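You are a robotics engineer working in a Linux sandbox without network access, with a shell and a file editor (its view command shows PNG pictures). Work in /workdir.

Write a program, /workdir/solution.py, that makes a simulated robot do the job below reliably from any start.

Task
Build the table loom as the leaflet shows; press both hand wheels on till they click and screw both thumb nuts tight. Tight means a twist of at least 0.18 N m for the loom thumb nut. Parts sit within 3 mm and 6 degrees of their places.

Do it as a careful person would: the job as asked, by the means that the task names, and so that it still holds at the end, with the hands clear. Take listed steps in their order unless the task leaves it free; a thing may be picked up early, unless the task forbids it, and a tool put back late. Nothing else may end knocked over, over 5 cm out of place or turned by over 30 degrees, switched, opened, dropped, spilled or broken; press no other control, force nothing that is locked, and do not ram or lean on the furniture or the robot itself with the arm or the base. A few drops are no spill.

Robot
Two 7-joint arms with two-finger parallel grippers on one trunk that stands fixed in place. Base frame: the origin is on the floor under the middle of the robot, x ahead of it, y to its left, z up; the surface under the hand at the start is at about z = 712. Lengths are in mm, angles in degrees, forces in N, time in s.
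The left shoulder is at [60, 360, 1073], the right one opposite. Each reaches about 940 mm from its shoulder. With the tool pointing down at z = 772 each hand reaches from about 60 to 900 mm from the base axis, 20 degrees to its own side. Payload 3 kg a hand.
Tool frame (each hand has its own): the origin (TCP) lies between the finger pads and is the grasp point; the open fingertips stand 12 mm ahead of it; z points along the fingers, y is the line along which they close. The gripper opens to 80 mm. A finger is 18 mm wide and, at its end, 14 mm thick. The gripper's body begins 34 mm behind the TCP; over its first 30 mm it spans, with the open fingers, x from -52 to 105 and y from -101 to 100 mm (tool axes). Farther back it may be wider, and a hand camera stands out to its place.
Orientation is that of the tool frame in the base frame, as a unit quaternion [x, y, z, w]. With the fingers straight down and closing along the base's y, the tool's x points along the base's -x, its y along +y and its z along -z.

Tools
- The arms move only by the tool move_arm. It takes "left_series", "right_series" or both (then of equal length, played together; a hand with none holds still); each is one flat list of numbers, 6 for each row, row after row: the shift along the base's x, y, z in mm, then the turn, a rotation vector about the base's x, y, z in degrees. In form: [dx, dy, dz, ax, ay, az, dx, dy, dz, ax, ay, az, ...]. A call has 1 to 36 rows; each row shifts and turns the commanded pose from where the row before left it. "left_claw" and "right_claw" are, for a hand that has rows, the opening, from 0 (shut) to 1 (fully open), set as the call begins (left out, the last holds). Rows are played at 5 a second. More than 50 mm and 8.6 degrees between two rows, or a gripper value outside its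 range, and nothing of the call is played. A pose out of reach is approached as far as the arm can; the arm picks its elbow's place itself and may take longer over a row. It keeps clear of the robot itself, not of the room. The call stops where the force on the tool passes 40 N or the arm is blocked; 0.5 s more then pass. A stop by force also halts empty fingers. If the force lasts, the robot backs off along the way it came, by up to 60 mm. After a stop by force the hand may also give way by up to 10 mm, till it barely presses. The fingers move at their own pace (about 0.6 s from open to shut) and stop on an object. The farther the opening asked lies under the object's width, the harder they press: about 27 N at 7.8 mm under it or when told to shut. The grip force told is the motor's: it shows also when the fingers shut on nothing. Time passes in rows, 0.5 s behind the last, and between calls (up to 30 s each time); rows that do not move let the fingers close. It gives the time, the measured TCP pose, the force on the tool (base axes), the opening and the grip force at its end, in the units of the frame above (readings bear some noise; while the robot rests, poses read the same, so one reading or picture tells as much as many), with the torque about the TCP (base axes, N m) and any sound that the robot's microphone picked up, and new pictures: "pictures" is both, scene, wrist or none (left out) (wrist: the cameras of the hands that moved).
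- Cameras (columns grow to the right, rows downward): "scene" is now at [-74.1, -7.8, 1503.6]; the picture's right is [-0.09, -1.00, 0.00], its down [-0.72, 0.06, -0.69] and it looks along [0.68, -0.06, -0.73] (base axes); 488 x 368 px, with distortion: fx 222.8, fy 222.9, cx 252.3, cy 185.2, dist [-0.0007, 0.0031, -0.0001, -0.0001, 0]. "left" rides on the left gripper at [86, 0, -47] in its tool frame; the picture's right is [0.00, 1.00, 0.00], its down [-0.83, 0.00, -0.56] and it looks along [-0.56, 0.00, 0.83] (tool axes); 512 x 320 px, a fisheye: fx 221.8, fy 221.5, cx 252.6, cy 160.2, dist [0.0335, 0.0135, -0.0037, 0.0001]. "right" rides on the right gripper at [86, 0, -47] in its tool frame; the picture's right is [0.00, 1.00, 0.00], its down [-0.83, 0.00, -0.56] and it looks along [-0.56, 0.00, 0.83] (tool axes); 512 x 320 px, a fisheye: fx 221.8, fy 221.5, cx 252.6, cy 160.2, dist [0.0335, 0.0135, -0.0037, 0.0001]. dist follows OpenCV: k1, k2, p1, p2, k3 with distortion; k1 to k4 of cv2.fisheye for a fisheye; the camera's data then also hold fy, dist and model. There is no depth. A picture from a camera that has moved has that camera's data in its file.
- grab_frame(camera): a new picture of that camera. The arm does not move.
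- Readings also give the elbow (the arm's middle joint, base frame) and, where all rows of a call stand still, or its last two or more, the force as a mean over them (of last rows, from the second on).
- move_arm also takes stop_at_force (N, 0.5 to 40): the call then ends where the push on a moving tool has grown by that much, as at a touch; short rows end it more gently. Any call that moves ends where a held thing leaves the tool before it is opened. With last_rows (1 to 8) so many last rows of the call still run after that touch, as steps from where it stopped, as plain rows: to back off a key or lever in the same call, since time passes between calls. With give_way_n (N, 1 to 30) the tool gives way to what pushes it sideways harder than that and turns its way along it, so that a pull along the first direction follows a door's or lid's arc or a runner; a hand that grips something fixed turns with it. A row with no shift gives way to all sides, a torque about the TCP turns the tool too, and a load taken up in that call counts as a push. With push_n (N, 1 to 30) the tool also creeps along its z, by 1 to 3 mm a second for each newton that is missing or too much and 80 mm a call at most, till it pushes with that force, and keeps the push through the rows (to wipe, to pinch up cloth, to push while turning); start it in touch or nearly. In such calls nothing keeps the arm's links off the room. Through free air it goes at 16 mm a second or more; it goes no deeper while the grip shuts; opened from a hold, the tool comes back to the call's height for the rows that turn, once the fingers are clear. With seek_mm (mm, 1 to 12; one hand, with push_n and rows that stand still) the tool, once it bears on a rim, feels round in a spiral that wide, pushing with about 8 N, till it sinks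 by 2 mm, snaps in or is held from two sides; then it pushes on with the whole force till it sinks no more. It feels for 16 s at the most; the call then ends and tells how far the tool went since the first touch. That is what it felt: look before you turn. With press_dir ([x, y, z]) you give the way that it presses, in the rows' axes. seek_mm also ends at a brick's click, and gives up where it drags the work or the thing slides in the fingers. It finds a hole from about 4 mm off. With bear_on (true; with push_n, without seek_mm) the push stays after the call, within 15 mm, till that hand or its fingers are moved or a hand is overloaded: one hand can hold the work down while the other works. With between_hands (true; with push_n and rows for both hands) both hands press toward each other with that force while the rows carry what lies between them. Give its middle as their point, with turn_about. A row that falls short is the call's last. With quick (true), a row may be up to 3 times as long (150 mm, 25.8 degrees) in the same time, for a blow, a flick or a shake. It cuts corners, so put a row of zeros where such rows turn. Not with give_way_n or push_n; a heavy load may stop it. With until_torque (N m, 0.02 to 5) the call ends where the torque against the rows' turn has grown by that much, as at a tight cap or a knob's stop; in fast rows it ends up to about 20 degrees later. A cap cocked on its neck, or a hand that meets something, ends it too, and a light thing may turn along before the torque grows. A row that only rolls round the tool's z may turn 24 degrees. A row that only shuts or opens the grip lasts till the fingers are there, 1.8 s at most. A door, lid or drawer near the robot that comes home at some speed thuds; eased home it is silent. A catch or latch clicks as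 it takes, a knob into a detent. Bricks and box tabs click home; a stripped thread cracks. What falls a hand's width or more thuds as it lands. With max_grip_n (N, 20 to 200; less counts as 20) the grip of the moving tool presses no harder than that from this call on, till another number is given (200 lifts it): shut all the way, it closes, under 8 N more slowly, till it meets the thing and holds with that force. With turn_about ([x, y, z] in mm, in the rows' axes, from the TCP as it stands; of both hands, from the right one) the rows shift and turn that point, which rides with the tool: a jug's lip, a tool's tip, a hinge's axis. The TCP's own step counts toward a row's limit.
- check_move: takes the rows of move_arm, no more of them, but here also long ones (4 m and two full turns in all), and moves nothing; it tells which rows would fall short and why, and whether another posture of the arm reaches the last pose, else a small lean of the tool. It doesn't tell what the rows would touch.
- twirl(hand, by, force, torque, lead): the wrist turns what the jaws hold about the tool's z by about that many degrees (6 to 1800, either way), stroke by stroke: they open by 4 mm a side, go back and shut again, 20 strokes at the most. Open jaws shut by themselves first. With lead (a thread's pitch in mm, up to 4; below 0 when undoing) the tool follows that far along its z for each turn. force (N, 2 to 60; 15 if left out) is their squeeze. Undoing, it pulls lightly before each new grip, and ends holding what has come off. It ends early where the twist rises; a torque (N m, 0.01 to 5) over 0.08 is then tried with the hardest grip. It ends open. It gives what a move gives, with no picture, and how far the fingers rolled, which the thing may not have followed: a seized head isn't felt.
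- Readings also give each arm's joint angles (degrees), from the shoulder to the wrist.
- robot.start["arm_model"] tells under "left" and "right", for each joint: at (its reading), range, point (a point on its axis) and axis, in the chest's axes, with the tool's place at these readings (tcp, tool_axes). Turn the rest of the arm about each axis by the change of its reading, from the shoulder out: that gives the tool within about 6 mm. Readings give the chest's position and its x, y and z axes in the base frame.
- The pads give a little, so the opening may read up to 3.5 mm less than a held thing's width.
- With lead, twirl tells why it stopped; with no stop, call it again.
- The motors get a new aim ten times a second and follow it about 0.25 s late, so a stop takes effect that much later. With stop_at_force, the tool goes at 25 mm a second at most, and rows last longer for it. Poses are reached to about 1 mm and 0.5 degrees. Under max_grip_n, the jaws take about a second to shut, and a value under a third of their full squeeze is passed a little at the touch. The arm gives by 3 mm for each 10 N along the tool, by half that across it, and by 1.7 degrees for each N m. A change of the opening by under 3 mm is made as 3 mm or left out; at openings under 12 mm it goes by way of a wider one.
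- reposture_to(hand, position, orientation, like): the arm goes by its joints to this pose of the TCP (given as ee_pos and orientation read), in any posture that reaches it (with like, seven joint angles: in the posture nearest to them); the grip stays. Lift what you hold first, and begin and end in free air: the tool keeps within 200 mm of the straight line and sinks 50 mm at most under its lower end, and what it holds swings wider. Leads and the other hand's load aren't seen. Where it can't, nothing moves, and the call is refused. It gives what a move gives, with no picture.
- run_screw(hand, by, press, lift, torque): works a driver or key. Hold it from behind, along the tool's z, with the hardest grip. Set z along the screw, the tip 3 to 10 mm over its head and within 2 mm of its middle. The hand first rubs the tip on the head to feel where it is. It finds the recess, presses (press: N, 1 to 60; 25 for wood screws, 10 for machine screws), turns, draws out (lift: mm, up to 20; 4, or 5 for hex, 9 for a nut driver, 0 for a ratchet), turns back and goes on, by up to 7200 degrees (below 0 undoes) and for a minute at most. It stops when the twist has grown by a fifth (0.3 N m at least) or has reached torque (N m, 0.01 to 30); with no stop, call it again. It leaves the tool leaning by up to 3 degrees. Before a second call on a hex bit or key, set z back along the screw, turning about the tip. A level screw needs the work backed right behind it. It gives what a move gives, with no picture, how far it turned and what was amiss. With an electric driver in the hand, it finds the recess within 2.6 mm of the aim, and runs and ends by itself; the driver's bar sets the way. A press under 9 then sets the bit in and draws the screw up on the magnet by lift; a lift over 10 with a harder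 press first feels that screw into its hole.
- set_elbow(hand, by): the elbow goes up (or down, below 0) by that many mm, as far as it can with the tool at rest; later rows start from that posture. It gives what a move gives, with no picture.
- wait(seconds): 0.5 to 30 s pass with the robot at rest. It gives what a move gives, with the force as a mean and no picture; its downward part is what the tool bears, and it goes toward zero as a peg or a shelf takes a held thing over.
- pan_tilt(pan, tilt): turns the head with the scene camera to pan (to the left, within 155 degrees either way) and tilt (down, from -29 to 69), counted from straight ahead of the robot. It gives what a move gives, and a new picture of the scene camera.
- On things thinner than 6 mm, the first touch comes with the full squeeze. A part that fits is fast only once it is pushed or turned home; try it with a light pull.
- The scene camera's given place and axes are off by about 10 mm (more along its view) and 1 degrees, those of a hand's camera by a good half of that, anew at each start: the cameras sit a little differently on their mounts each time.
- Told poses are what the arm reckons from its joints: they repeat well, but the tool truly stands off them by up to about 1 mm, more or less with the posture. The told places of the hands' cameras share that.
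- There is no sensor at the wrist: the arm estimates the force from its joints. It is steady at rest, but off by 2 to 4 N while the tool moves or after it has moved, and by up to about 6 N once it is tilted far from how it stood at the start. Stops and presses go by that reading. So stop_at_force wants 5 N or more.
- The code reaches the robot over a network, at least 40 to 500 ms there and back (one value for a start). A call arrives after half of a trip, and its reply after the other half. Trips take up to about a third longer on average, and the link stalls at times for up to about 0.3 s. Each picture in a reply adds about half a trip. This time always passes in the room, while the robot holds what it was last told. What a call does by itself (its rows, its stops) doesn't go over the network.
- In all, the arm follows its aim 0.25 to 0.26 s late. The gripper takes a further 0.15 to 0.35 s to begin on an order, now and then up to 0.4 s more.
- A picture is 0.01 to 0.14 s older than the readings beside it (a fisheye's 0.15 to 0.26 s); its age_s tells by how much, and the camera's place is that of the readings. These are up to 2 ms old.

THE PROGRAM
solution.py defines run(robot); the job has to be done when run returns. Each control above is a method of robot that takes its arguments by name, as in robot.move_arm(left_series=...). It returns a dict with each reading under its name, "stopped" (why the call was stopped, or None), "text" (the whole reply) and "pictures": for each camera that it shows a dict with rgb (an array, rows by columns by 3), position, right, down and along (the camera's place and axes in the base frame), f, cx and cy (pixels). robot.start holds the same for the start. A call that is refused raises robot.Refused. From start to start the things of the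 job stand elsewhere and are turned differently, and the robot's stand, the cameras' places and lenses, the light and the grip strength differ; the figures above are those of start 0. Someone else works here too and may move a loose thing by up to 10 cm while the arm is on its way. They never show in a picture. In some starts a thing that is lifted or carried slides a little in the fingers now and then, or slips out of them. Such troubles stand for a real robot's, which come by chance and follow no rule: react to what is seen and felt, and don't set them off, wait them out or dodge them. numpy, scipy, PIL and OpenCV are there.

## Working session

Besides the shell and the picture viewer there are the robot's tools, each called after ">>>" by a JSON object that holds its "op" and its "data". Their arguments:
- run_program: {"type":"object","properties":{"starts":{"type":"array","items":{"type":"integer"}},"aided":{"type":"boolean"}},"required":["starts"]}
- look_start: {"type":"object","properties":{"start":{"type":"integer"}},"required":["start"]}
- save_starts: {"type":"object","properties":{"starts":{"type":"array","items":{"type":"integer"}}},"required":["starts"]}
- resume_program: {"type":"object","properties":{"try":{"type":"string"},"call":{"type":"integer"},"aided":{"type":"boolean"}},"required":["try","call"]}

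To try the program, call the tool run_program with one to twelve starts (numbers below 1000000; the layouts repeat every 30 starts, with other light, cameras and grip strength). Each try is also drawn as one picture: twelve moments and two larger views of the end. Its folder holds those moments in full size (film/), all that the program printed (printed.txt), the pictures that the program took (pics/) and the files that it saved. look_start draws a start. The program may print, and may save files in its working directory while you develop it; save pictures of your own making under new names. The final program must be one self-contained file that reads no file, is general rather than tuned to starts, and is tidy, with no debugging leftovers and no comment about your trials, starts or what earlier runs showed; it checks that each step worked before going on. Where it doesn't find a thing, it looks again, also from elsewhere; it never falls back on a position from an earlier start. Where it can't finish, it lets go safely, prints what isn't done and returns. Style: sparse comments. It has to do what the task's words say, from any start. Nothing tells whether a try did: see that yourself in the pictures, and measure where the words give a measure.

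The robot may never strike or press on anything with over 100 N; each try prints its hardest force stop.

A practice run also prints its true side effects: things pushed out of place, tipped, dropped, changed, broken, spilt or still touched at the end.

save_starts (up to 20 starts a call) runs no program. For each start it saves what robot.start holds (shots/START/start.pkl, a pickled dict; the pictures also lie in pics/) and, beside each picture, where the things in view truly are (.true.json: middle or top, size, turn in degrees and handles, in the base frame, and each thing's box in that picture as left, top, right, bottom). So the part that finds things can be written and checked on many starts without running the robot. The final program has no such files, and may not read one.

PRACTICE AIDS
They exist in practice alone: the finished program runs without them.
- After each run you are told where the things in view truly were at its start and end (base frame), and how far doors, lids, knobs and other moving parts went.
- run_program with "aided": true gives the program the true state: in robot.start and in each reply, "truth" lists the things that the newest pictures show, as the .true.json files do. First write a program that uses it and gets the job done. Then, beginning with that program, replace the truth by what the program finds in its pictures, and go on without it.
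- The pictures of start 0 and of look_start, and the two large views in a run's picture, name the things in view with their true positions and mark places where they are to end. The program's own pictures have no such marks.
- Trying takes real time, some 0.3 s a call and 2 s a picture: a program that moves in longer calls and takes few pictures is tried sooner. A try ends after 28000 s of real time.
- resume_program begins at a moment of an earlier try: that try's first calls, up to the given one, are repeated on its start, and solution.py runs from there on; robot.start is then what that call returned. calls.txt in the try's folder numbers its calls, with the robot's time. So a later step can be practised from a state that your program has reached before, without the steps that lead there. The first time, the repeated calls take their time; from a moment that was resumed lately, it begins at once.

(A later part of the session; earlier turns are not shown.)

```bash
cd /workdir && cat src/a_geom.py src/b_parts.py
```

```text
"""Builds the table loom. Lengths are in mm, angles in degrees, poses are 4 x 4 matrices."""
import itertools
import re

import cv2
import numpy as np
from scipy.ndimage import gaussian_filter1d
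from scipy.optimize import least_squares
from scipy.spatial import ConvexHull
from scipy.spatial.transform import Rotation

X, Y, Z = np.eye(3)


# ---------------------------------------------------------------- geometry

def shift(*v):
    T = np.eye(4)
    T[:3, 3] = v[0] if len(v) == 1 else v
    return T


def turn(axis, deg=1.0):
    T = np.eye(4)
    T[:3, :3] = Rotation.from_rotvec(np.radians(deg) * np.asarray(axis, float)).as_matrix()
    return T


def inv(T):
    out = np.eye(4)
    out[:3, :3] = T[:3, :3].T
    out[:3, 3] = -T[:3, :3].T @ T[:3, 3]
    return out


def apply(T, points):
    return np.asarray(points, float) @ T[:3, :3].T + T[:3, 3]


def small(v):
    """The pose for a shift and a rotation vector."""
    return shift(v[:3]) @ turn(v[3:6])


def rotvec(R):
    return np.degrees(Rotation.from_matrix(R[:3, :3]).as_rotvec())


def step(A, B):
    """Shift and turn, in base axes, that lead from pose A to pose B."""
    return np.r_[B[:3, 3] - A[:3, 3], rotvec(B[:3, :3] @ A[:3, :3].T)]


def stepped(A, v):
    B = turn(v[3:6]) @ A
    B[:3, 3] = A[:3, 3] + v[:3]
    return B


def norm(v):
    return np.linalg.norm(v, axis=-1)


def unit(v):
    return v / (norm(v)[..., None] + 1e-12)


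def angle(a, b):
    return np.degrees(np.arccos(np.clip(unit(a) @ unit(b), -1, 1)))


def heading(v):
    return np.degrees(np.arctan2(v[..., 1], v[..., 0]))


def swing(a, b):
    """The shortest turn that takes direction a to direction b."""
    return turn(unit(np.cross(a, b)), angle(a, b))


DOWN = turn(Y, 180)


def tool(position, yaw=0.0, lean=0.0):
    """Fingers down, the camera facing `yaw`, then leant so that the fingers point that way."""
    return shift(position) @ turn(Z, yaw) @ turn(Y, -lean) @ DOWN


def span(r):
    return (-r, r) if np.isscalar(r) else r


def box(x, y, z):
    return np.array(list(itertools.product(span(x), span(y), span(z))), float)


def lathe(axis, *rings, at=(0, 0, 0), n=24):
    """A convex body of revolution from (height, radius) pairs."""
    a = (np.arange(n) + 0.5) * 2 * np.pi / n
    points = np.vstack([np.c_[np.full(n, h), r * np.cos(a), r * np.sin(a)] for h, r in rings])
    return np.roll(points, axis, 1) + at


def mirrored(pieces, axis):
    return pieces + [p * np.where(np.arange(3) == axis, -1, 1) for p in pieces]


class Boxes:
    """Oriented boxes, for clearance checks."""

    def __init__(self, centre, axes, half):
        self.centre, self.axes, self.half = centre, axes, half

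    @staticmethod
    def around(pieces):
        """One box for each piece, but four that make an octagon for a thick round one."""
        rows = []
        for p in pieces:
            centre, half = (p.max(0) + p.min(0)) / 2, (p.max(0) - p.min(0)) / 2
            if len(p) > 40 and half[1] > 10:
                axis = X if np.isclose(half[1], half[2]) else Z
                rows += [(centre, turn(axis, a)[:3, :3], half * (1, 0.42, 1)) for a in range(0, 180, 45)]
            else:
                rows.append((centre, np.eye(3), half))
        return Boxes(*map(np.array, zip(*rows)))

    @staticmethod
    def join(groups):
        return Boxes(*(np.concatenate([getattr(g, k) for g in groups]) for k in ("centre", "axes", "half")))

    def at(self, T):
        return Boxes(apply(T, self.centre), T[:3, :3] @ self.axes, self.half)

    def gaps(self, other, limit=30.0, rise=0.0):
        """For each box a lower bound of its distance to the other group while it rises, below 0 where they overlap."""
        centre = self.centre + rise / 2 * Z
        reach_a = (np.abs(self.axes) @ self.half[..., None])[..., 0] + rise / 2 * Z
        reach_b = (np.abs(other.axes) @ other.half[..., None])[..., 0]
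        i, j = np.nonzero(np.abs(centre[:, 2, None] - other.centre[:, 2]) - reach_a[:, 2, None] < reach_b[:, 2] + limit)
        for k in (1, 0):
            close = np.abs(centre[i, k] - other.centre[j, k]) - reach_a[i, k] - reach_b[j, k] < limit
            i, j = i[close], j[close]
        out = np.full(len(centre), limit)
        if len(i):
            A, B = self.axes[i].transpose(0, 2, 1), other.axes[j].transpose(0, 2, 1)
            mixed = np.hstack([np.cross(A[:, :, None], B[:, None]).reshape(-1, 9, 3), np.cross(A, Z), np.cross(B, Z)])
            ways = np.hstack([A, B, np.where(norm(mixed)[..., None] > 1e-3, unit(mixed), A[:, :1])])
            gap = (np.abs(ways @ (centre[i] - other.centre[j])[..., None]) - np.abs(ways[..., 2:]) * rise / 2
                   - np.abs(ways @ self.axes[i]) @ self.half[i][..., None]
                   - np.abs(ways @ other.axes[j]) @ other.half[j][..., None])
            np.minimum.at(out, i, gap[..., 0].max(1))
        return out


class Shape:
    """A union of convex pieces, with points along its edges for fitting it to pictures."""

    def __init__(self, pieces, pitch=2.0, marks=()):
        self.pieces, self.pitch = pieces, pitch
        self.boxes = Boxes.around(pieces)
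        self.corners = np.vstack(pieces)
        self.middle = (self.corners.min(0) + self.corners.max(0)) / 2
        self.radius = norm(self.corners - self.middle).max()
        self.skins = [np.unique((p + p[:, None]).reshape(-1, 3) / 2, axis=0) if len(p) < 16 else p for p in pieces]
        hulls = [ConvexHull(p) for p in pieces]
        self.planes = [np.unique(h.equations.round(5), axis=0) for h in hulls]
        rows = []
        for k, hull in enumerate(hulls):
            own = []
            for f, g in ((f, g) for f, around in enumerate(hull.neighbors) for g in around if g > f):
                n1, n2 = hull.equations[[f, g], :3]
                if n1 @ n2 < 0.9999:
                    a, b = hull.points[np.intersect1d(hull.simplices[f], hull.simplices[g])]
                    own += self.sample(a, b, n1, n2, pitch)
            p, _, n1, n2 = np.array(own).transpose(1, 0, 2)
            buried = self.contains(p + 0.2 * n1 - 0.1 * n2, k) | self.contains(p + 0.2 * n2 - 0.1 * n1, k)
            rows += list(itertools.compress(own, ~buried))
        for outline, normal in marks:
            for a, b in zip(outline, np.roll(outline, 1, 0)):
                rows += self.sample(a, b, normal, normal, pitch)
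        self.point, self.tangent, self.n1, self.n2 = np.array(rows).transpose(1, 0, 2)
        bend = (self.n1 * self.n2).sum(1)
        self.sharp = (bend < 0.75) | (bend > 0.9999)

    @staticmethod
    def sample(a, b, n1, n2, pitch):
        n = max(1, round(norm(b - a) / pitch))
        return [(a + (b - a) * (i + 0.5) / n, unit(b - a), n1, n2) for i in range(n)]

    def contains(self, points, but=None):
        inside = np.zeros(len(points), bool)
        for k, planes in enumerate(self.planes):
            if k != but:
                inside |= (points @ planes[:, :3].T + planes[:, 3]).max(1) < 0
        return inside

    def hides(self, eye, points, grow=-0.15):
        """Which of the points (in the shape's frame) it hides from the eye."""
        ray = points - eye
        t = np.clip(ray @ (self.middle - eye) / (ray * ray).sum(1), 0, 1)
        near = np.nonzero(norm(eye + ray * t[:, None] - self.middle) < self.radius + max(grow, 0) + 1)[0]
        hidden = np.zeros(len(points), bool)
        for planes in self.planes if len(near) else ():
            rate = ray[near] @ planes[:, :3].T
            rate[np.abs(rate) < 1e-9] = 1e-9
            t = (grow - planes[:, :3] @ eye - planes[:, 3]) / rate
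            enter = np.maximum(np.where(rate < 0, t, 0).max(1), 0)
            hidden[near] |= enter < np.minimum(np.where(rate > 0, t, 1).min(1), 1)
        return hidden


class Thing:
    def __init__(self, kind, pose, shape=None):
        self.kind, self.pose, self.shape = kind, pose, shape or SHAPES[kind]
        self.sure, self.handled, self.setbacks, self.origin = True, 0, 0, pose

    @property
    def middle(self):
        return apply(self.pose, self.shape.middle)

    @property
    def boxes(self):
        return self.shape.boxes.at(self.pose)

    def at(self, pose):
        return Thing(self.kind, pose, self.shape)

    def hides(self, eye, points, grow):
        back = inv(self.pose)
        return self.shape.hides(apply(back, eye), apply(back, points), grow)


# ---------------------------------------------------------------- the kit
# The kit's frame lies in the middle of the loom base's top, x along the beams, away from their stubs.

MAT_Z, TABLE_Z = -14.0, -20.0
MAT_X, MAT_Y = (-205.0, 105.0), (-380.0, 380.0)


def tooth(x0, x1, z0, z1, lead0=2.0, lead1=2.0):
    outline = [(x0, z0), (x1, z0), (x0, z1 - 1.5 * lead0), (x0 + lead0, z1), (x1, z1 - 1.5 * lead1), (x1 - lead1, z1)]
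    return np.array([(x, y, z) for x, z in outline for y in (-6, 6)], float)


def flat(outline, z):
    return np.array([(x, y, h) for x, y in outline for h in np.atleast_1d(z)], float)


def oblong(x, y, z):
    return box(x, y, (z,))[[0, 1, 3, 2]]


def boat(quarter):
    half = quarter + [(-x, y) for x, y in quarter[::-1] if x]
    return half + [(x, -y) for x, y in half[::-1] if y]


HEDDLE = Shape([box(66.2, 3, (0, 79)), box(52.4, 4.9, (0, 10.5)), box(52.4, 4.9, (68.7, 79))])
SHAPES = {
    "side": Shape([box(80, 6, (-10, 0)), box(122, 6, (0, 20)), tooth(-12.6, 12.6, 20, 102),
                   lathe(2, (102, 3), (121, 3), (123, 1.5), n=12)]
                  + mirrored([box((19.4, 34), 6, (20, 50)), tooth(19.4, 34, 50, 102, 2, 0), tooth(34, 55.6, 20, 50, 0, 2),
                              box((55.6, 68.4), 6, (20, 36)), tooth(68.4, 93.6, 20, 50),
                              box((93.6, 106.4), 6, (20, 24)), tooth(106.4, 122, 20, 50, 2, 0)], 0)),
    "beam": Shape([lathe(0, (-43.2, 12.8), (42.2, 12.8)), lathe(0, (-52, 12), (52, 12)),
                   lathe(0, (-72.5, 6), (68, 6)), lathe(0, (-84.5, 2.5), (-82.5, 4.5), (-72, 4.5))]),
    "rod": Shape([lathe(0, (-52, 8), (52, 8)), lathe(0, (-66.3, 6), (66.3, 6))]),
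    "blue heddle": HEDDLE,
    "yellow heddle": HEDDLE,
    "key": Shape([box(12.6, 6.6, (-0.6, 13)), box(5.9, 4.9, (-13, -0.6))] + mirrored([box(12.6, (6.6, 9), (-5.4, 13))], 1), 1.3),
    "wheel": Shape([lathe(0, (-7.6, 19.9), (7.6, 19.9), n=32)], 1.5, [(lathe(0, (7.8, 4.7), n=16), X)]),
    "bar": Shape([box(74, 26, 5)], marks=[(oblong(39, 12, 5), Z)]
                 + [(lathe(2, (5, 3.7), at=(x, 0, 0), n=16), Z) for x in (-60, 60)]),
    "nut": Shape([lathe(2, (-2.5, 12.4), (6.5, 12.4), n=48), lathe(2, (-6.5, 6.5), (-2.5, 6.5))], 1.5,
                 [(lathe(2, (6.5 * s, 3.2), n=16), s * Z) for s in (-1, 1)]),
    "shuttle": Shape([flat(boat([(37.5, 0), (30.6, 6.6), (18, 10.4)]), (-8.2, 7.5))], 1.5,
                     [(flat(boat([(17, 2.2), (0, 4.8)]), 8.2), Z)]),
}
SHAPES["shuttle"].boxes = Boxes.around([box(x, y, 8) for x, y in ((21, 10.4), (30, 7.5), (36, 3))])


def posts(places, x, y, height):
    return [box(x, y, (MAT_Z + 0.6, MAT_Z + height)) + (a, b, 0) for a, b in places]


def nest_posts(xs, ys, apart, x, y, height):
    return posts([(a, b + s * apart) for a in xs for b in ys for s in (-1, 1)], x, y, height)


BASE = Shape([box(75, 125, (MAT_Z + 0.6, 0))], 3.0, [(oblong((x - 6.4, x + 6.4), 80.4, 0), Z) for x in (-60, 60)])
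MAT = Shape([box(MAT_X, MAT_Y, (TABLE_Z, MAT_Z))], 6.0)
TABLE = Shape([box((-228, 600), 1000, (TABLE_Z - 40, TABLE_Z))], 500)
HOLDERS = [Shape(pieces, 2.5) for pieces in (
    nest_posts((-165, -105), (165, 225), 11.4, 5, 4.6, 13),
    nest_posts((-105, 5), (285, 345), 10.1, 12, 3.5, 9),
    nest_posts((-10, 60), (170, 225), 9.1, 8, 3.5, 12),
    nest_posts((-40, 80), (-175, -235), 10.1, 4, 3.5, 20),
    nest_posts((-40, 80), (-295, -345), 10.1, 4, 3.5, 14),
    posts([(x, y) for x in (-148, -122) for y in (-175, -235)], 3.4, 12, 8)
    + nest_posts((-135,), (-175, -235), 17.4, 9, 2.8, 5),
    mirrored(mirrored(posts([(80, 121.7)], 3.5, 11.7, 5) + posts([(68.2, 130)], 8.3, 3.5, 5), 0), 1),
)]

FINGER = Shape([box(9, (0, 14), (-6, 12)),
                np.vstack([box(9, (4, 14), (-6,)), box(10.5, (15, 26), (-24,))]), box(10.5, (0, 26), (-40, -24))], 9)

NESTS = ([("side", shift(-50, y, -4)) for y in (345, 285)]
         + [("beam", shift(20, y, -1)) for y in (-175, -235)]
         + [("wheel", shift(-135, y, 6)) for y in (-174.5, -234.5)]
         + [("rod", shift(20, y, -6)) for y in (-295, -345)]
         + [("yellow heddle", shift(25, 170, MAT_Z)), ("blue heddle", shift(25, 225, MAT_Z)),
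            ("bar", shift(-172, 30, -1) @ turn(Z, 90))])
```

```bash
cd /workdir && cat src/c_arm.py
```

```text
# ---------------------------------------------------------------- arms

class Trouble(Exception):
    """A step did not work out."""


def attempt(action, *arguments):
    try:
        action(*arguments)
    except Trouble as trouble:
        print(f"Setback: {trouble}.")
        return False
    return True


class Chain:
    """Kinematics of one arm, for judging which poses it reaches with ease."""

    def __init__(self, model, chest):
        self.at = np.array(model["at"])
        self.low, self.high = np.array(model["range"]).T
        self.point = apply(chest, model["point"])
        self.axis = unit(np.array(model["axis"]) @ chest[:3, :3].T)
        tip = shift(model["tcp"])
        tip[:3, :3] = Rotation.from_matrix(np.array(model["tool_axes"]).T).as_matrix()
        self.tip = chest @ tip
        self.sense = np.sign(self.axis[0, 2])

    def forward(self, q):
        R, p = np.tile(np.eye(3), (len(q), 1, 1)), np.zeros((len(q), 3))
        points, axes = [], []
        for point, axis, a in zip(self.point, self.axis, np.radians(q - self.at).T):
            points.append(R @ point + p)
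            axes.append(R @ axis)
            K = np.cross(np.eye(3), axis)
            R = R @ (np.eye(3) + np.sin(a)[:, None, None] * K + (1 - np.cos(a))[:, None, None] * (K @ K))
            p = points[-1] - R @ point
        tcp = R @ self.tip[:3, 3] + p
        points, axes = np.stack(points, 1), np.stack(axes, 1)
        return R @ self.tip[:3, :3], tcp, points, axes

    def split(self, T):
        """Tool poses as their lean from the vertical, their yaw within the wrist's travel, and the wrist's roll."""
        z = T[..., :3, 2]
        lean = unit(np.cross(-Z, z)) * np.arccos(np.clip(-z[..., 2:], -1, 1))
        bearing = heading(T[..., :3, 3] - self.point[0])
        roll = self.sense * (bearing - heading(Rotation.from_rotvec(-lean).apply(-T[..., :3, 0])))
        middle = (self.low[6] + self.high[6]) / 2
        roll = (roll - middle + 180) % 360 - 180 + middle
        return np.degrees(lean), bearing - self.sense * roll, roll

    def eased(self, T):
        """The pose with no more lean than its distance calls for."""
        out = (T[:3, 3] - self.point[0]) * (1, 1, 0)
        lean = turn(unit(np.cross(-Z, out)), np.clip((norm(out) - 760) / 4, 0, 40))
        return shift(T[:3, 3]) @ lean @ turn(Z, self.split(T)[1]) @ DOWN

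    def solve(self, poses):
        """Joint angles for each pose, and how many degrees they keep from any limit (below 0: out of reach)."""
        poses = np.array(poses)
        q = np.tile([0.0, 30, 0, 105, 0, 45, 0], (len(poses), 1))
        q[:, 0], q[:, 6] = self.sense * heading(poses[:, :3, 3] - self.point[0]), self.split(poses)[2]
        rest = q.copy()
        for k in range(24):
            R, p, points, axes = self.forward(q)
            J = np.concatenate([np.cross(axes, p[:, None] - points) / 300, axes], 2).transpose(0, 2, 1)
            miss = np.c_[(poses[:, :3, 3] - p) / 300,
                         Rotation.from_matrix(poses[:, :3, :3] @ R.transpose(0, 2, 1)).as_rotvec()]
            ease = 0.5 * (np.clip(q, self.low + 18, self.high - 18) - q) + (rest - q) * [0, 0, .08, 0, .08, 0, 0]
            ease = np.radians(ease)[..., None] * (k < 17)
            Jt = J.transpose(0, 2, 1)
            dq = np.degrees(ease + Jt @ np.linalg.solve(J @ Jt + 0.002 * np.eye(6), miss[..., None] - J @ ease))[..., 0]
            q = np.clip(q + dq / np.maximum(1, np.abs(dq).max(1, keepdims=True) / 20), self.low, self.high)
            q[:, 3] = np.maximum(q[:, 3], STRAIGHT_ELBOW)
        room = np.minimum(q - self.low, self.high - q)
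        room[:, 3] = np.minimum(room[:, 3], (q[:, 3] - STRAIGHT_ELBOW) / 2)
        return q, np.where(norm(miss) < 0.005, room.min(1), -1.0)

    def balls(self, poses):
        """For each pose, balls (middle and radius) that cover the forearm and the hand."""
        _, _, points, axes = self.forward(self.solve(poses)[0])
        wrist, along, across = points[:, 4], axes[:, 4], axes[:, 5]
        balls = [(wrist + d * along, 60) for d in range(0, 351, 70)]
        balls += [(wrist + d * along + s * across, 50) for d in (0, 80, 160) for s in (-60, 60)]
        balls += [((poses @ (x, y, z, 1))[:, :3], r) for x, y, z, r in
                  [(0, 0, -130, 55), (0, 0, -190, 55), (0, 0, -250, 55), (0, -70, -70, 40), (0, 0, -70, 40),
                   (0, 70, -70, 40), (85, 0, -65, 25), (0, 0, -10, 25)]]
        return np.stack([np.c_[middle, np.full(len(poses), r)] for middle, r in balls], 1)


STRAIGHT_ELBOW = 27.0
TOUCH = 8.0


class Arm:
    def __init__(self, link, name):
        self.link, self.name = link, name
        chest = shift(link.state["chest position"])
        chest[:3, :3] = np.array(link.state["chest axes"]).T
        self.chain = Chain(link.state["arm_model"][name], chest)
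        self.aim = self.pose
        self.side = np.sign(self.chain.point[0, 1])
        self.home = tool(self.chain.point[0] + (510, 270 * self.side, -90))
        self.offset, self.cast = np.eye(4), np.zeros(3)
        self.load = self.hold = self.first_hold = self.gripped = None
        self.slid = self.cramped = False

    def reading(self, key):
        return np.array(self.link.state[f"{self.name}_{key}"], float)

    @property
    def pose(self):
        T = shift(self.reading("ee_pos"))
        T[:3, :3] = Rotation.from_quat(self.reading("orientation")).as_matrix()
        return T

    @property
    def width(self):
        return float(self.reading("width"))

    @property
    def force(self):
        return self.reading("wrist_force")

    def play(self, poses, opening=None, **options):
        """Leads the aim through the poses; gives why it stopped, if it did."""
        if opening is not None:
            options[f"{self.name}_claw"] = float(np.clip(opening / 80, 0, 1))
        for k in range(0, len(poses), 36):
            leg = poses[k:k + 36]
            rows = [step(a, b) for a, b in zip([self.aim] + leg, leg)]
            options[f"{self.name}_series"] = [round(float(v), 4) for v in np.ravel(rows)]
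            reply = self.link.call("move_arm", **options)
            self.aim = leg[-1]
            if reply["stopped"] or "out of reach" in reply["text"]:
                self.aim = self.pose
                return reply["stopped"]
        return None

    def line(self, A, B, pace=45.0):
        (lean_a, yaw_a, _), (lean_b, yaw_b, _) = self.chain.split(A), self.chain.split(B)
        sweep = norm(lean_b - lean_a) + abs(yaw_b - yaw_a)
        n = max(1, int(np.ceil(max(norm(B[:3, 3] - A[:3, 3]) / pace, sweep / 8.4))))
        return [shift(A[:3, 3] + t * (B - A)[:3, 3]) @ turn(lean_a + t * (lean_b - lean_a))
                @ turn(Z, yaw_a + t * (yaw_b - yaw_a)) @ DOWN for t in np.arange(1, n + 1) / n]

    def go(self, *goals, pace=45.0, rest=0, **options):
        poses = [T for A, B in zip((self.aim,) + goals, goals) for T in self.line(A, B, pace)]
        return self.play(poses + poses[-1:] * rest, **options)

    def feel(self, goal, pace=4.0, force=TOUCH):
        """Goes straight to the goal, but stops at a touch; gives whether it did."""
        start, way = self.aim, step(self.aim, goal)
        stopped = self.go(goal, pace=pace, stop_at_force=force)
        if stopped and "on the row's line" in self.link.state["text"]:
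            self.aim = stepped(start, way * (step(start, self.pose)[:3] @ way[:3]) / (way[:3] @ way[:3] + 1e-9))
        return bool(stopped)

    def misses(self, goal):
        miss = step(self.pose, goal)
        return norm(miss[:3]) > 5 or norm(miss[3:]) > 3

    def snap(self):
        picture = self.link.call("grab_frame", camera=self.name)["pictures"][self.name]
        return View(picture, self.offset, self.cast, fingers(self.pose, self.width))

    def grip(self, opening, **options):
        self.play([self.aim], opening, **options)
        return self.width


class Link:
    """The robot, with its newest readings."""

    def __init__(self, robot):
        self.robot = robot
        self.state, self.clicks = dict(robot.start), 0

    def call(self, control, **arguments):
        try:
            reply = getattr(self.robot, control)(**arguments)
        except self.robot.Refused as refusal:
            raise Trouble(f"the robot refused {control}: {refusal}")
        self.state.update(reply)
        self.clicks += bool(re.search("heard:.*(snap|click)", reply.get("text", "")))
        return reply
```

```bash
cd /workdir && cat src/d_view.py src/e_fit.py
```

```text
# ---------------------------------------------------------------- pictures

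# Each colour: its tints, how far they stray, and its least and most brightness, with the mat as the standard.
MAT_TINTS = np.array([0.37, -0.02, 4.0])
PALETTE = {
    "green": (0.36, -0.05, 0.10, 0.10, 0, 9),
    "wood": (-0.26, -0.37, 0.11, 0.12, 0, 9),
    "dark": (0.0, -0.01, 0.09, 0.08, 0, 4.5),
    "white": (-0.02, -0.04, 0.09, 0.08, 4.5, 9),
    "cream": (-0.06, -0.17, 0.06, 0.06, 4.3, 9),
    "blue": (0.5, 0.5, 0.18, 0.14, 0, 9),
    "yellow": (-0.21, -1.45, 0.10, 0.25, 0, 9),
    "brass": (-0.23, -0.88, 0.11, 0.18, 0, 9),
    "red": (-0.95, -0.16, 0.2, 0.12, 0, 9),
    "purple": (-0.55, 0.5, 0.22, 0.2, 0, 9),
    "maroon": (-0.4, -0.06, 0.15, 0.08, 0, 4.3),
}
COLOURS = {"mat": ("green",), "key": ("dark",), "nut": ("brass", "yellow"), "wheel": ("red",),
           "blue heddle": ("blue",), "yellow heddle": ("brass", "yellow"), "beam": ("cream", "wood"),
           "shuttle": ("wood", "purple", "cream"), "bar": ("wood", "maroon")}


class View:
    """A picture with its camera. `offset` corrects the camera's told place on its mount, `cast` its colours."""

    def __init__(self, picture, offset=np.eye(4), cast=np.zeros(3), fingers=()):
        self.image, self.cast, self.masks = np.array(picture["rgb"], np.float32), cast, {}
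        self.told = shift(picture["position"])
        self.told[:3, :3] = Rotation.from_matrix(np.array([picture[k] for k in ("right", "down", "along")]).T).as_matrix()
        self.pose = self.told @ offset
        self.focal = np.array([picture["f"], picture.get("fy", picture["f"])])
        self.centre = np.array([picture["cx"], picture["cy"]]) - 0.5
        self.fisheye = np.r_[picture["dist"][::-1], 1] if "fisheye" in str(picture.get("model")) else None
        self.fingers = list(fingers)

    @property
    def eye(self):
        return self.pose[:3, 3]

    def project(self, points):
        q = (points - self.eye) @ self.pose[:3, :3]
        r = np.hypot(q[..., 0], q[..., 1]) + 1e-9
        t = np.arctan2(r, q[..., 2])
        d = np.tan(np.minimum(t, 1.4)) if self.fisheye is None else t * np.polyval(self.fisheye, np.minimum(t * t, 2.5))
        return q[..., :2] * (d / r)[..., None] * self.focal + self.centre

    def frames(self, pixels, rim=3):
        inside = ((pixels > rim) & (pixels < np.array(self.image.shape[1::-1]) - 1 - rim)).all(-1)
        return inside if self.fisheye is None else inside & (norm(pixels - self.centre) < 250 - rim)

    def mask(self, *colours):
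        """For each pixel, how likely it is of one of these colours."""
        if colours not in self.masks:
            u, v, w = np.moveaxis(tints(self.image) - self.cast.astype(np.float32), 2, 0)
            odds = {name: (1 + ((u - u0) / du) ** 2 / 6 + ((v - v0) / dv) ** 2 / 6
                           + 8 * (w - np.clip(w, low, high)) ** 2) ** -5 / (du * dv) ** 0.5
                    for name, (u0, v0, du, dv, low, high) in PALETTE.items()}
            self.masks[colours] = sum(odds[name] for name in colours) / sum(odds.values())
        return self.masks[colours]

    def depths(self, things):
        """For each pixel roughly how far away the nearest of the things is."""
        depth = np.full(self.image.shape[:2], FAR, np.float32)
        pieces = [apply(t.pose, p) for t in things for p in t.shape.skins]
        for distance, piece in sorted(((norm(p - self.eye).min(), p) for p in pieces), key=lambda a: -a[0]):
            piece = piece[(piece - self.eye) @ self.pose[:3, 2] > 0]
            if len(piece) > 2:
                outline = cv2.convexHull((8 * self.project(piece)).astype(np.int32))
                cv2.fillConvexPoly(depth, outline, distance, shift=3)
        return depth

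    def sees(self, points, things):
        """The pixels of a lattice of points, and which of the points are in plain sight."""
        pixels = self.project(points)
        front = sample(cv2.erode(self.depths(things + self.fingers), np.ones((5, 5))), pixels, cv2.INTER_NEAREST)
        return pixels, self.frames(pixels) & (norm(points - self.eye) < front)


FAR = 1e4


def sample(image, pixels, how=cv2.INTER_LINEAR):
    return cv2.remap(image, pixels.astype(np.float32), None, how, borderMode=cv2.BORDER_REPLICATE)


def tints(image):
    """Per pixel the logarithms of green over red, of blue over green and of brightness."""
    r, g, b = np.moveaxis(np.log(cv2.GaussianBlur(image, (0, 0), 0.8) + 4), 2, 0)
    return np.dstack([g - r, b - g, (r + g + b) / 3])


def colour_cast(views):
    t = np.vstack([tints(view.image)[::3, ::3].reshape(-1, 3) for view in views])
    green = (t[:, 0] > 0.18) & (t[:, 0] - t[:, 1] > 0.25) & (t[:, 1] > -0.3) & (t[:, 2] > 2.5)
    return np.median(t[green], 0) - MAT_TINTS


def lattice(xs, ys, z):
    return np.stack(np.broadcast_arrays(xs[:, None], ys[None, :], z), -1).astype(float)


def find_mat(views, table_z):
    """The kit's rough frame from the green mat with the brown base on it, and how well that fits (0 to 1)."""
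    cell = 6.0
    floor = lattice(np.arange(-200, 1500, cell), np.arange(-1100, 1100, cell), table_z + MAT_Z - TABLE_Z)
    green, brown = np.zeros((2,) + floor.shape[:2], bool)
    for view in views:
        pixels = view.project(floor)
        u, v, _ = np.moveaxis(sample(tints(view.image), pixels), 2, 0)
        green |= view.frames(pixels) & (u > 0.2) & (u - v > 0.2) & (v > -0.35)
        brown |= view.frames(pixels) & (u < -0.1)
    evidence = np.where(green, 1, -1.0 * brown).astype(np.float32)
    around = np.arange(-480, 481, cell)
    best = []
    for yaw in range(-60, 61, 2):
        x, y, _ = np.moveaxis(apply(turn(Z, -yaw), lattice(around, around, 0)), 2, 0)
        out = np.maximum(np.maximum(MAT_X[0] - x, x - MAT_X[1]), np.abs(y) - MAT_Y[1])
        pattern = np.where((out < 0) & ((np.abs(x) > 75) | (np.abs(y) > 125)), 1, -1.0 * (out < 40)).astype(np.float32)
        score = cv2.matchTemplate(evidence, pattern, cv2.TM_CCORR) / np.abs(pattern).sum()
        i, j = np.array(np.unravel_index(score.argmax(), score.shape)) + len(around) // 2
        best.append((score.max(), yaw, i, j))
    score, yaw, i, j = max(best)
    return shift(floor[i, j] - MAT_Z * Z) @ turn(Z, yaw), score


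EYE = np.array([86.0, 0.0, -47.0])
GAZE = 28.0


def facing(target, yaw, tilt, distance):
    """The tool pose whose camera sees the target clear of the fingers, `tilt` off the vertical."""
    T = tool(target, yaw, tilt - GAZE)
    return T @ shift(-EYE - distance * apply(turn(Y, -GAZE), Z))

# ---------------------------------------------------------------- fitting shapes to pictures

def fingers(pose, width):
    return [Thing("finger", pose @ turn(Z, a) @ shift(0, width / 2, 0), FINGER) for a in (0, 180)]


class Edges:
    """The points on the edges of some things that show in a view."""

    def __init__(self, view, things, others, most=900):
        rows = []
        for k, thing in enumerate(things):
            s = thing.shape
            sight = unit(apply(inv(thing.pose), view.eye) - s.point)
            a, b = (sight * s.n1).sum(1), (sight * s.n2).sum(1)
            i = np.nonzero((a * b < 0) | (s.sharp & (np.minimum(a, b) > 0.12)))[0]
            R = thing.pose[:3, :3].T
            rows.append(np.c_[apply(thing.pose, s.point[i]), s.tangent[i] @ R * s.pitch, (s.n1 + s.n2)[i] @ R,
                              (a * b)[i] < 0, np.full(len(i), k)])
        rows = np.vstack(rows)
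        pixel = view.project(rows[:, :3])
        length = norm(view.project(rows[:, :3] + rows[:, 3:6]) - pixel) * view.frames(pixel)
        spacing = max(2.0, length.sum() / most)
        rows = rows[np.diff(np.cumsum(np.r_[0, length]) // spacing) > 0]
        for group, grow in ((things, -0.15), (others, -0.15), (view.fingers, 1.5)):
            for thing in group:
                rows = rows[~thing.hides(view.eye, rows[:, :3], grow)]
        self.view, self.kinds, self.owner = view, [t.kind for t in things], rows[:, 10].astype(int)
        self.point = rows[:, :3]
        sight = unit(self.point - view.eye)
        out = unit(np.cross(sight, rows[:, 3:6]))
        out *= np.sign((out * rows[:, 6:9]).sum(1))[:, None]
        self.rim = rows[:, 9] > 0
        for k, thing in enumerate(things):
            i = self.rim & (self.owner == k)
            self.rim[i] = ~thing.hides(view.eye, (self.point + out + 2 * thing.shape.radius * sight)[i], 0)
        self.pixel = view.project(self.point)
        slopes = np.stack([view.project(self.point + 0.1 * e) - self.pixel for e in np.eye(3)], 2) * 10
        self.along = unit((slopes @ rows[:, 3:6, None])[..., 0])
        across = self.along[:, ::-1] * (1, -1)
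        self.across = across * np.where((across * (slopes @ out[..., None])[..., 0]).sum(1) < 0, -1, 1)[:, None]
        self.rate = (self.across[:, None] @ slopes)[:, 0]

    def jacobian(self, frame):
        """How far each point goes outward in the picture for a small move in the given frame."""
        rate = self.rate @ frame[:3, :3]
        return np.c_[rate, np.radians(np.cross(apply(inv(frame), self.point), rate))]

    def profiles(self, offsets, exact=False):
        """At each offset outward of each point: how strong an edge is there, and how much the own colour ends."""
        if not len(self.point):
            return np.zeros((2, 0, len(offsets)))
        pace = offsets[1] - offsets[0]
        pixels = self.pixel[:, None] + offsets[:, None] * self.across[:, None]
        colours = sum(sample(self.view.image, pixels + t * self.along[:, None], cv2.INTER_CUBIC) for t in (-1.1, 0, 1.1))
        shades = np.maximum(colours / 3, 0) + 18
        # Logarithms treat light and shade alike, but shift an edge toward its darker side.
        shades = shades ** 1.6 / (1.5 * (shades ** 1.6).mean(1, keepdims=True)) if exact else np.log(shades)
        strength = norm(gaussian_filter1d(shades, 0.7 / pace, axis=1, order=1, mode="nearest")) / pace
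        own = np.zeros(strength.shape)
        for k in np.unique(self.owner):
            mask = self.view.mask(*COLOURS.get(self.kinds[k], ("wood",)))
            own[self.owner == k] = sample(mask, pixels[self.owner == k])
        ends = -gaussian_filter1d(own, 1.8 / pace, axis=1, order=1, mode="nearest") * 2.5 * 1.8 / pace
        return strength, ends * self.rim[:, None]


DICE = np.random.default_rng(0).standard_normal((1500, 6))
DICE[0] = 0
FAINT, SWELL, WEIGHT = 0.09, 0.4, 0.5


def rough_move(edges, frame, spread, tries):
    """The move within the spread that lays the edges best onto the pictures, and its score."""
    J = np.vstack([e.jacobian(frame) for e in edges]) * spread
    reach = int(np.clip(2.5 * np.percentile(norm(J), 90) + 4, 6, 40))
    strength, ends = np.concatenate([e.profiles(np.arange(-reach, reach + 1.0)) for e in edges], 1)
    merit = gaussian_filter1d(strength ** 2 / (strength ** 2 + FAINT ** 2), 0.7, axis=1) * 0.5 + ends
    merit[:, [0, -1]] = 0
    best, rows = np.zeros(6), np.arange(len(J))[:, None]
    for scale, count in ((1.1, tries), (0.45, tries // 3), (0.2, tries // 4), (0.08, tries // 4)):
        moves = best + scale * DICE[:count] * (np.array(spread) > 0)
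        score = merit[rows, np.clip(J @ moves.T + reach + 0.5, 0, 2 * reach).astype(int)].mean(0)
        score -= 0.003 * (moves ** 2).sum(1)
        best = moves[score.argmax()]
    return best * spread, score.max()


class Fit:
    """Moves things as one body, by about `spread` in the axes of `frame`, so that their edges match the views."""

    def __init__(self, views, things, others, frame, spread, tries=400, rounds=(3.0, 2.0, 1.5)):
        spread = np.array(spread, float)
        self.step, self.support, self.count, self.information = np.zeros(6), 0.0, 0, np.zeros((6, 6))
        self.frame, self.score = frame, 0.0
        middles = np.array([t.middle for t in things])
        girth = max(t.shape.radius for t in things) + 2 * spread[:3].max()
        screens = [[t for t in others if t.hides(view.eye, middles, girth).any()] for view in views]
        for reach in (None,) * (tries > 0) + rounds:
            moved = [t.at(self.move @ t.pose) for t in things]
            edges = [Edges(view, moved, screen) for view, screen in zip(views, screens)]
            self.count = sum(len(e.point) for e in edges)
            if self.count < 12:
                self.support = self.score = 0.0
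                return
            if reach is None:
                self.step, self.score = rough_move(edges, frame, spread, tries)
            else:
                self.refine(edges, spread, reach)

    @property
    def move(self):
        return self.frame @ small(self.step) @ inv(self.frame)

    def refine(self, edges, spread, reach):
        offsets = np.arange(-7, 7.1, 0.5)
        J = np.vstack([e.jacobian(self.frame @ shift(self.step[:3])) for e in edges])
        strength, ends = np.concatenate([e.profiles(offsets, True) for e in edges], 1)
        a, b, c = strength[:, :-2], strength[:, 1:-1], strength[:, 2:]
        place = offsets[1:-1] + 0.25 * (c - a) / np.maximum(2 * b - a - c, 1e-9)
        merit = (b > a) * (b >= c) * b ** 2 / (b ** 2 + FAINT ** 2) * np.maximum(0.5 + ends[:, 1:-1], 0.1)
        # A seventh unknown lets all outlines swell a little, so that blur is not taken for nearness.
        J = np.c_[J, np.concatenate([e.rim for e in edges])]
        prior, change = 1 / np.r_[spread ** 2 + 1e-8, SWELL ** 2], np.zeros(7)
        for width in np.linspace(reach / 2, reach / 3, 4):
            miss = np.clip(place - (J @ change)[:, None], -9, 9)
            pull = WEIGHT * merit * np.exp(-0.5 * (miss / width) ** 2)
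            information = (J.T * pull.sum(1)) @ J
            change += np.linalg.solve(information + np.diag(prior),
                                      J.T @ (pull * miss).sum(1) - prior * (np.r_[self.step, 0] + change))
        self.step, self.information = self.step + change[:6], information[:6, :6] / WEIGHT
        self.support = float((merit * np.exp(-0.5 * (miss / 0.8) ** 2)).max(1).mean())


def calibrate(views, things, kit):
    """The camera's offset on its mount and the kit's frame, from views of things that lie in that frame."""
    offset = np.eye(4)
    slack = np.diag(np.square([0.5, 0.5, 0.5, 0.1, 0.1, 0.1]))
    for spread, tries in (((11, 11, 8, 0.6, 0.6, 1.2), 1500), ((3, 3, 3, 0.4, 0.4, 0.4), 400), ((2, 2, 2, 1, 1, 1), 0)):
        seen = []
        for view in views:
            view.pose = view.told @ offset
            fit = Fit([view], [t.at(kit @ t.pose) for t in things], [], shift(view.eye), spread, tries)
            doubt = np.linalg.inv(fit.information + 1e-4 * np.eye(6)) * 4 + slack
            seen.append((view.told, inv(kit) @ inv(fit.move) @ view.pose, np.linalg.cholesky(np.linalg.inv(doubt)).T,
                         fit.support))

        def misses(v):
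            return np.concatenate([weight @ step(told @ offset @ small(v[:6]), kit @ small(v[6:]) @ camera)
                                   for told, camera, weight, _ in seen]
                                  + [rotvec(kit @ small(v[6:]))[:2] / 0.1, v / 15])

        found = least_squares(misses, np.zeros(12), loss="soft_l1").x
        found = least_squares(misses, found, loss="cauchy", f_scale=2).x
        offset, kit = offset @ small(found[:6]), kit @ small(found[6:])
    for view in views:
        view.pose = view.told @ offset
    return offset, kit, np.median([s[3] for s in seen])
```

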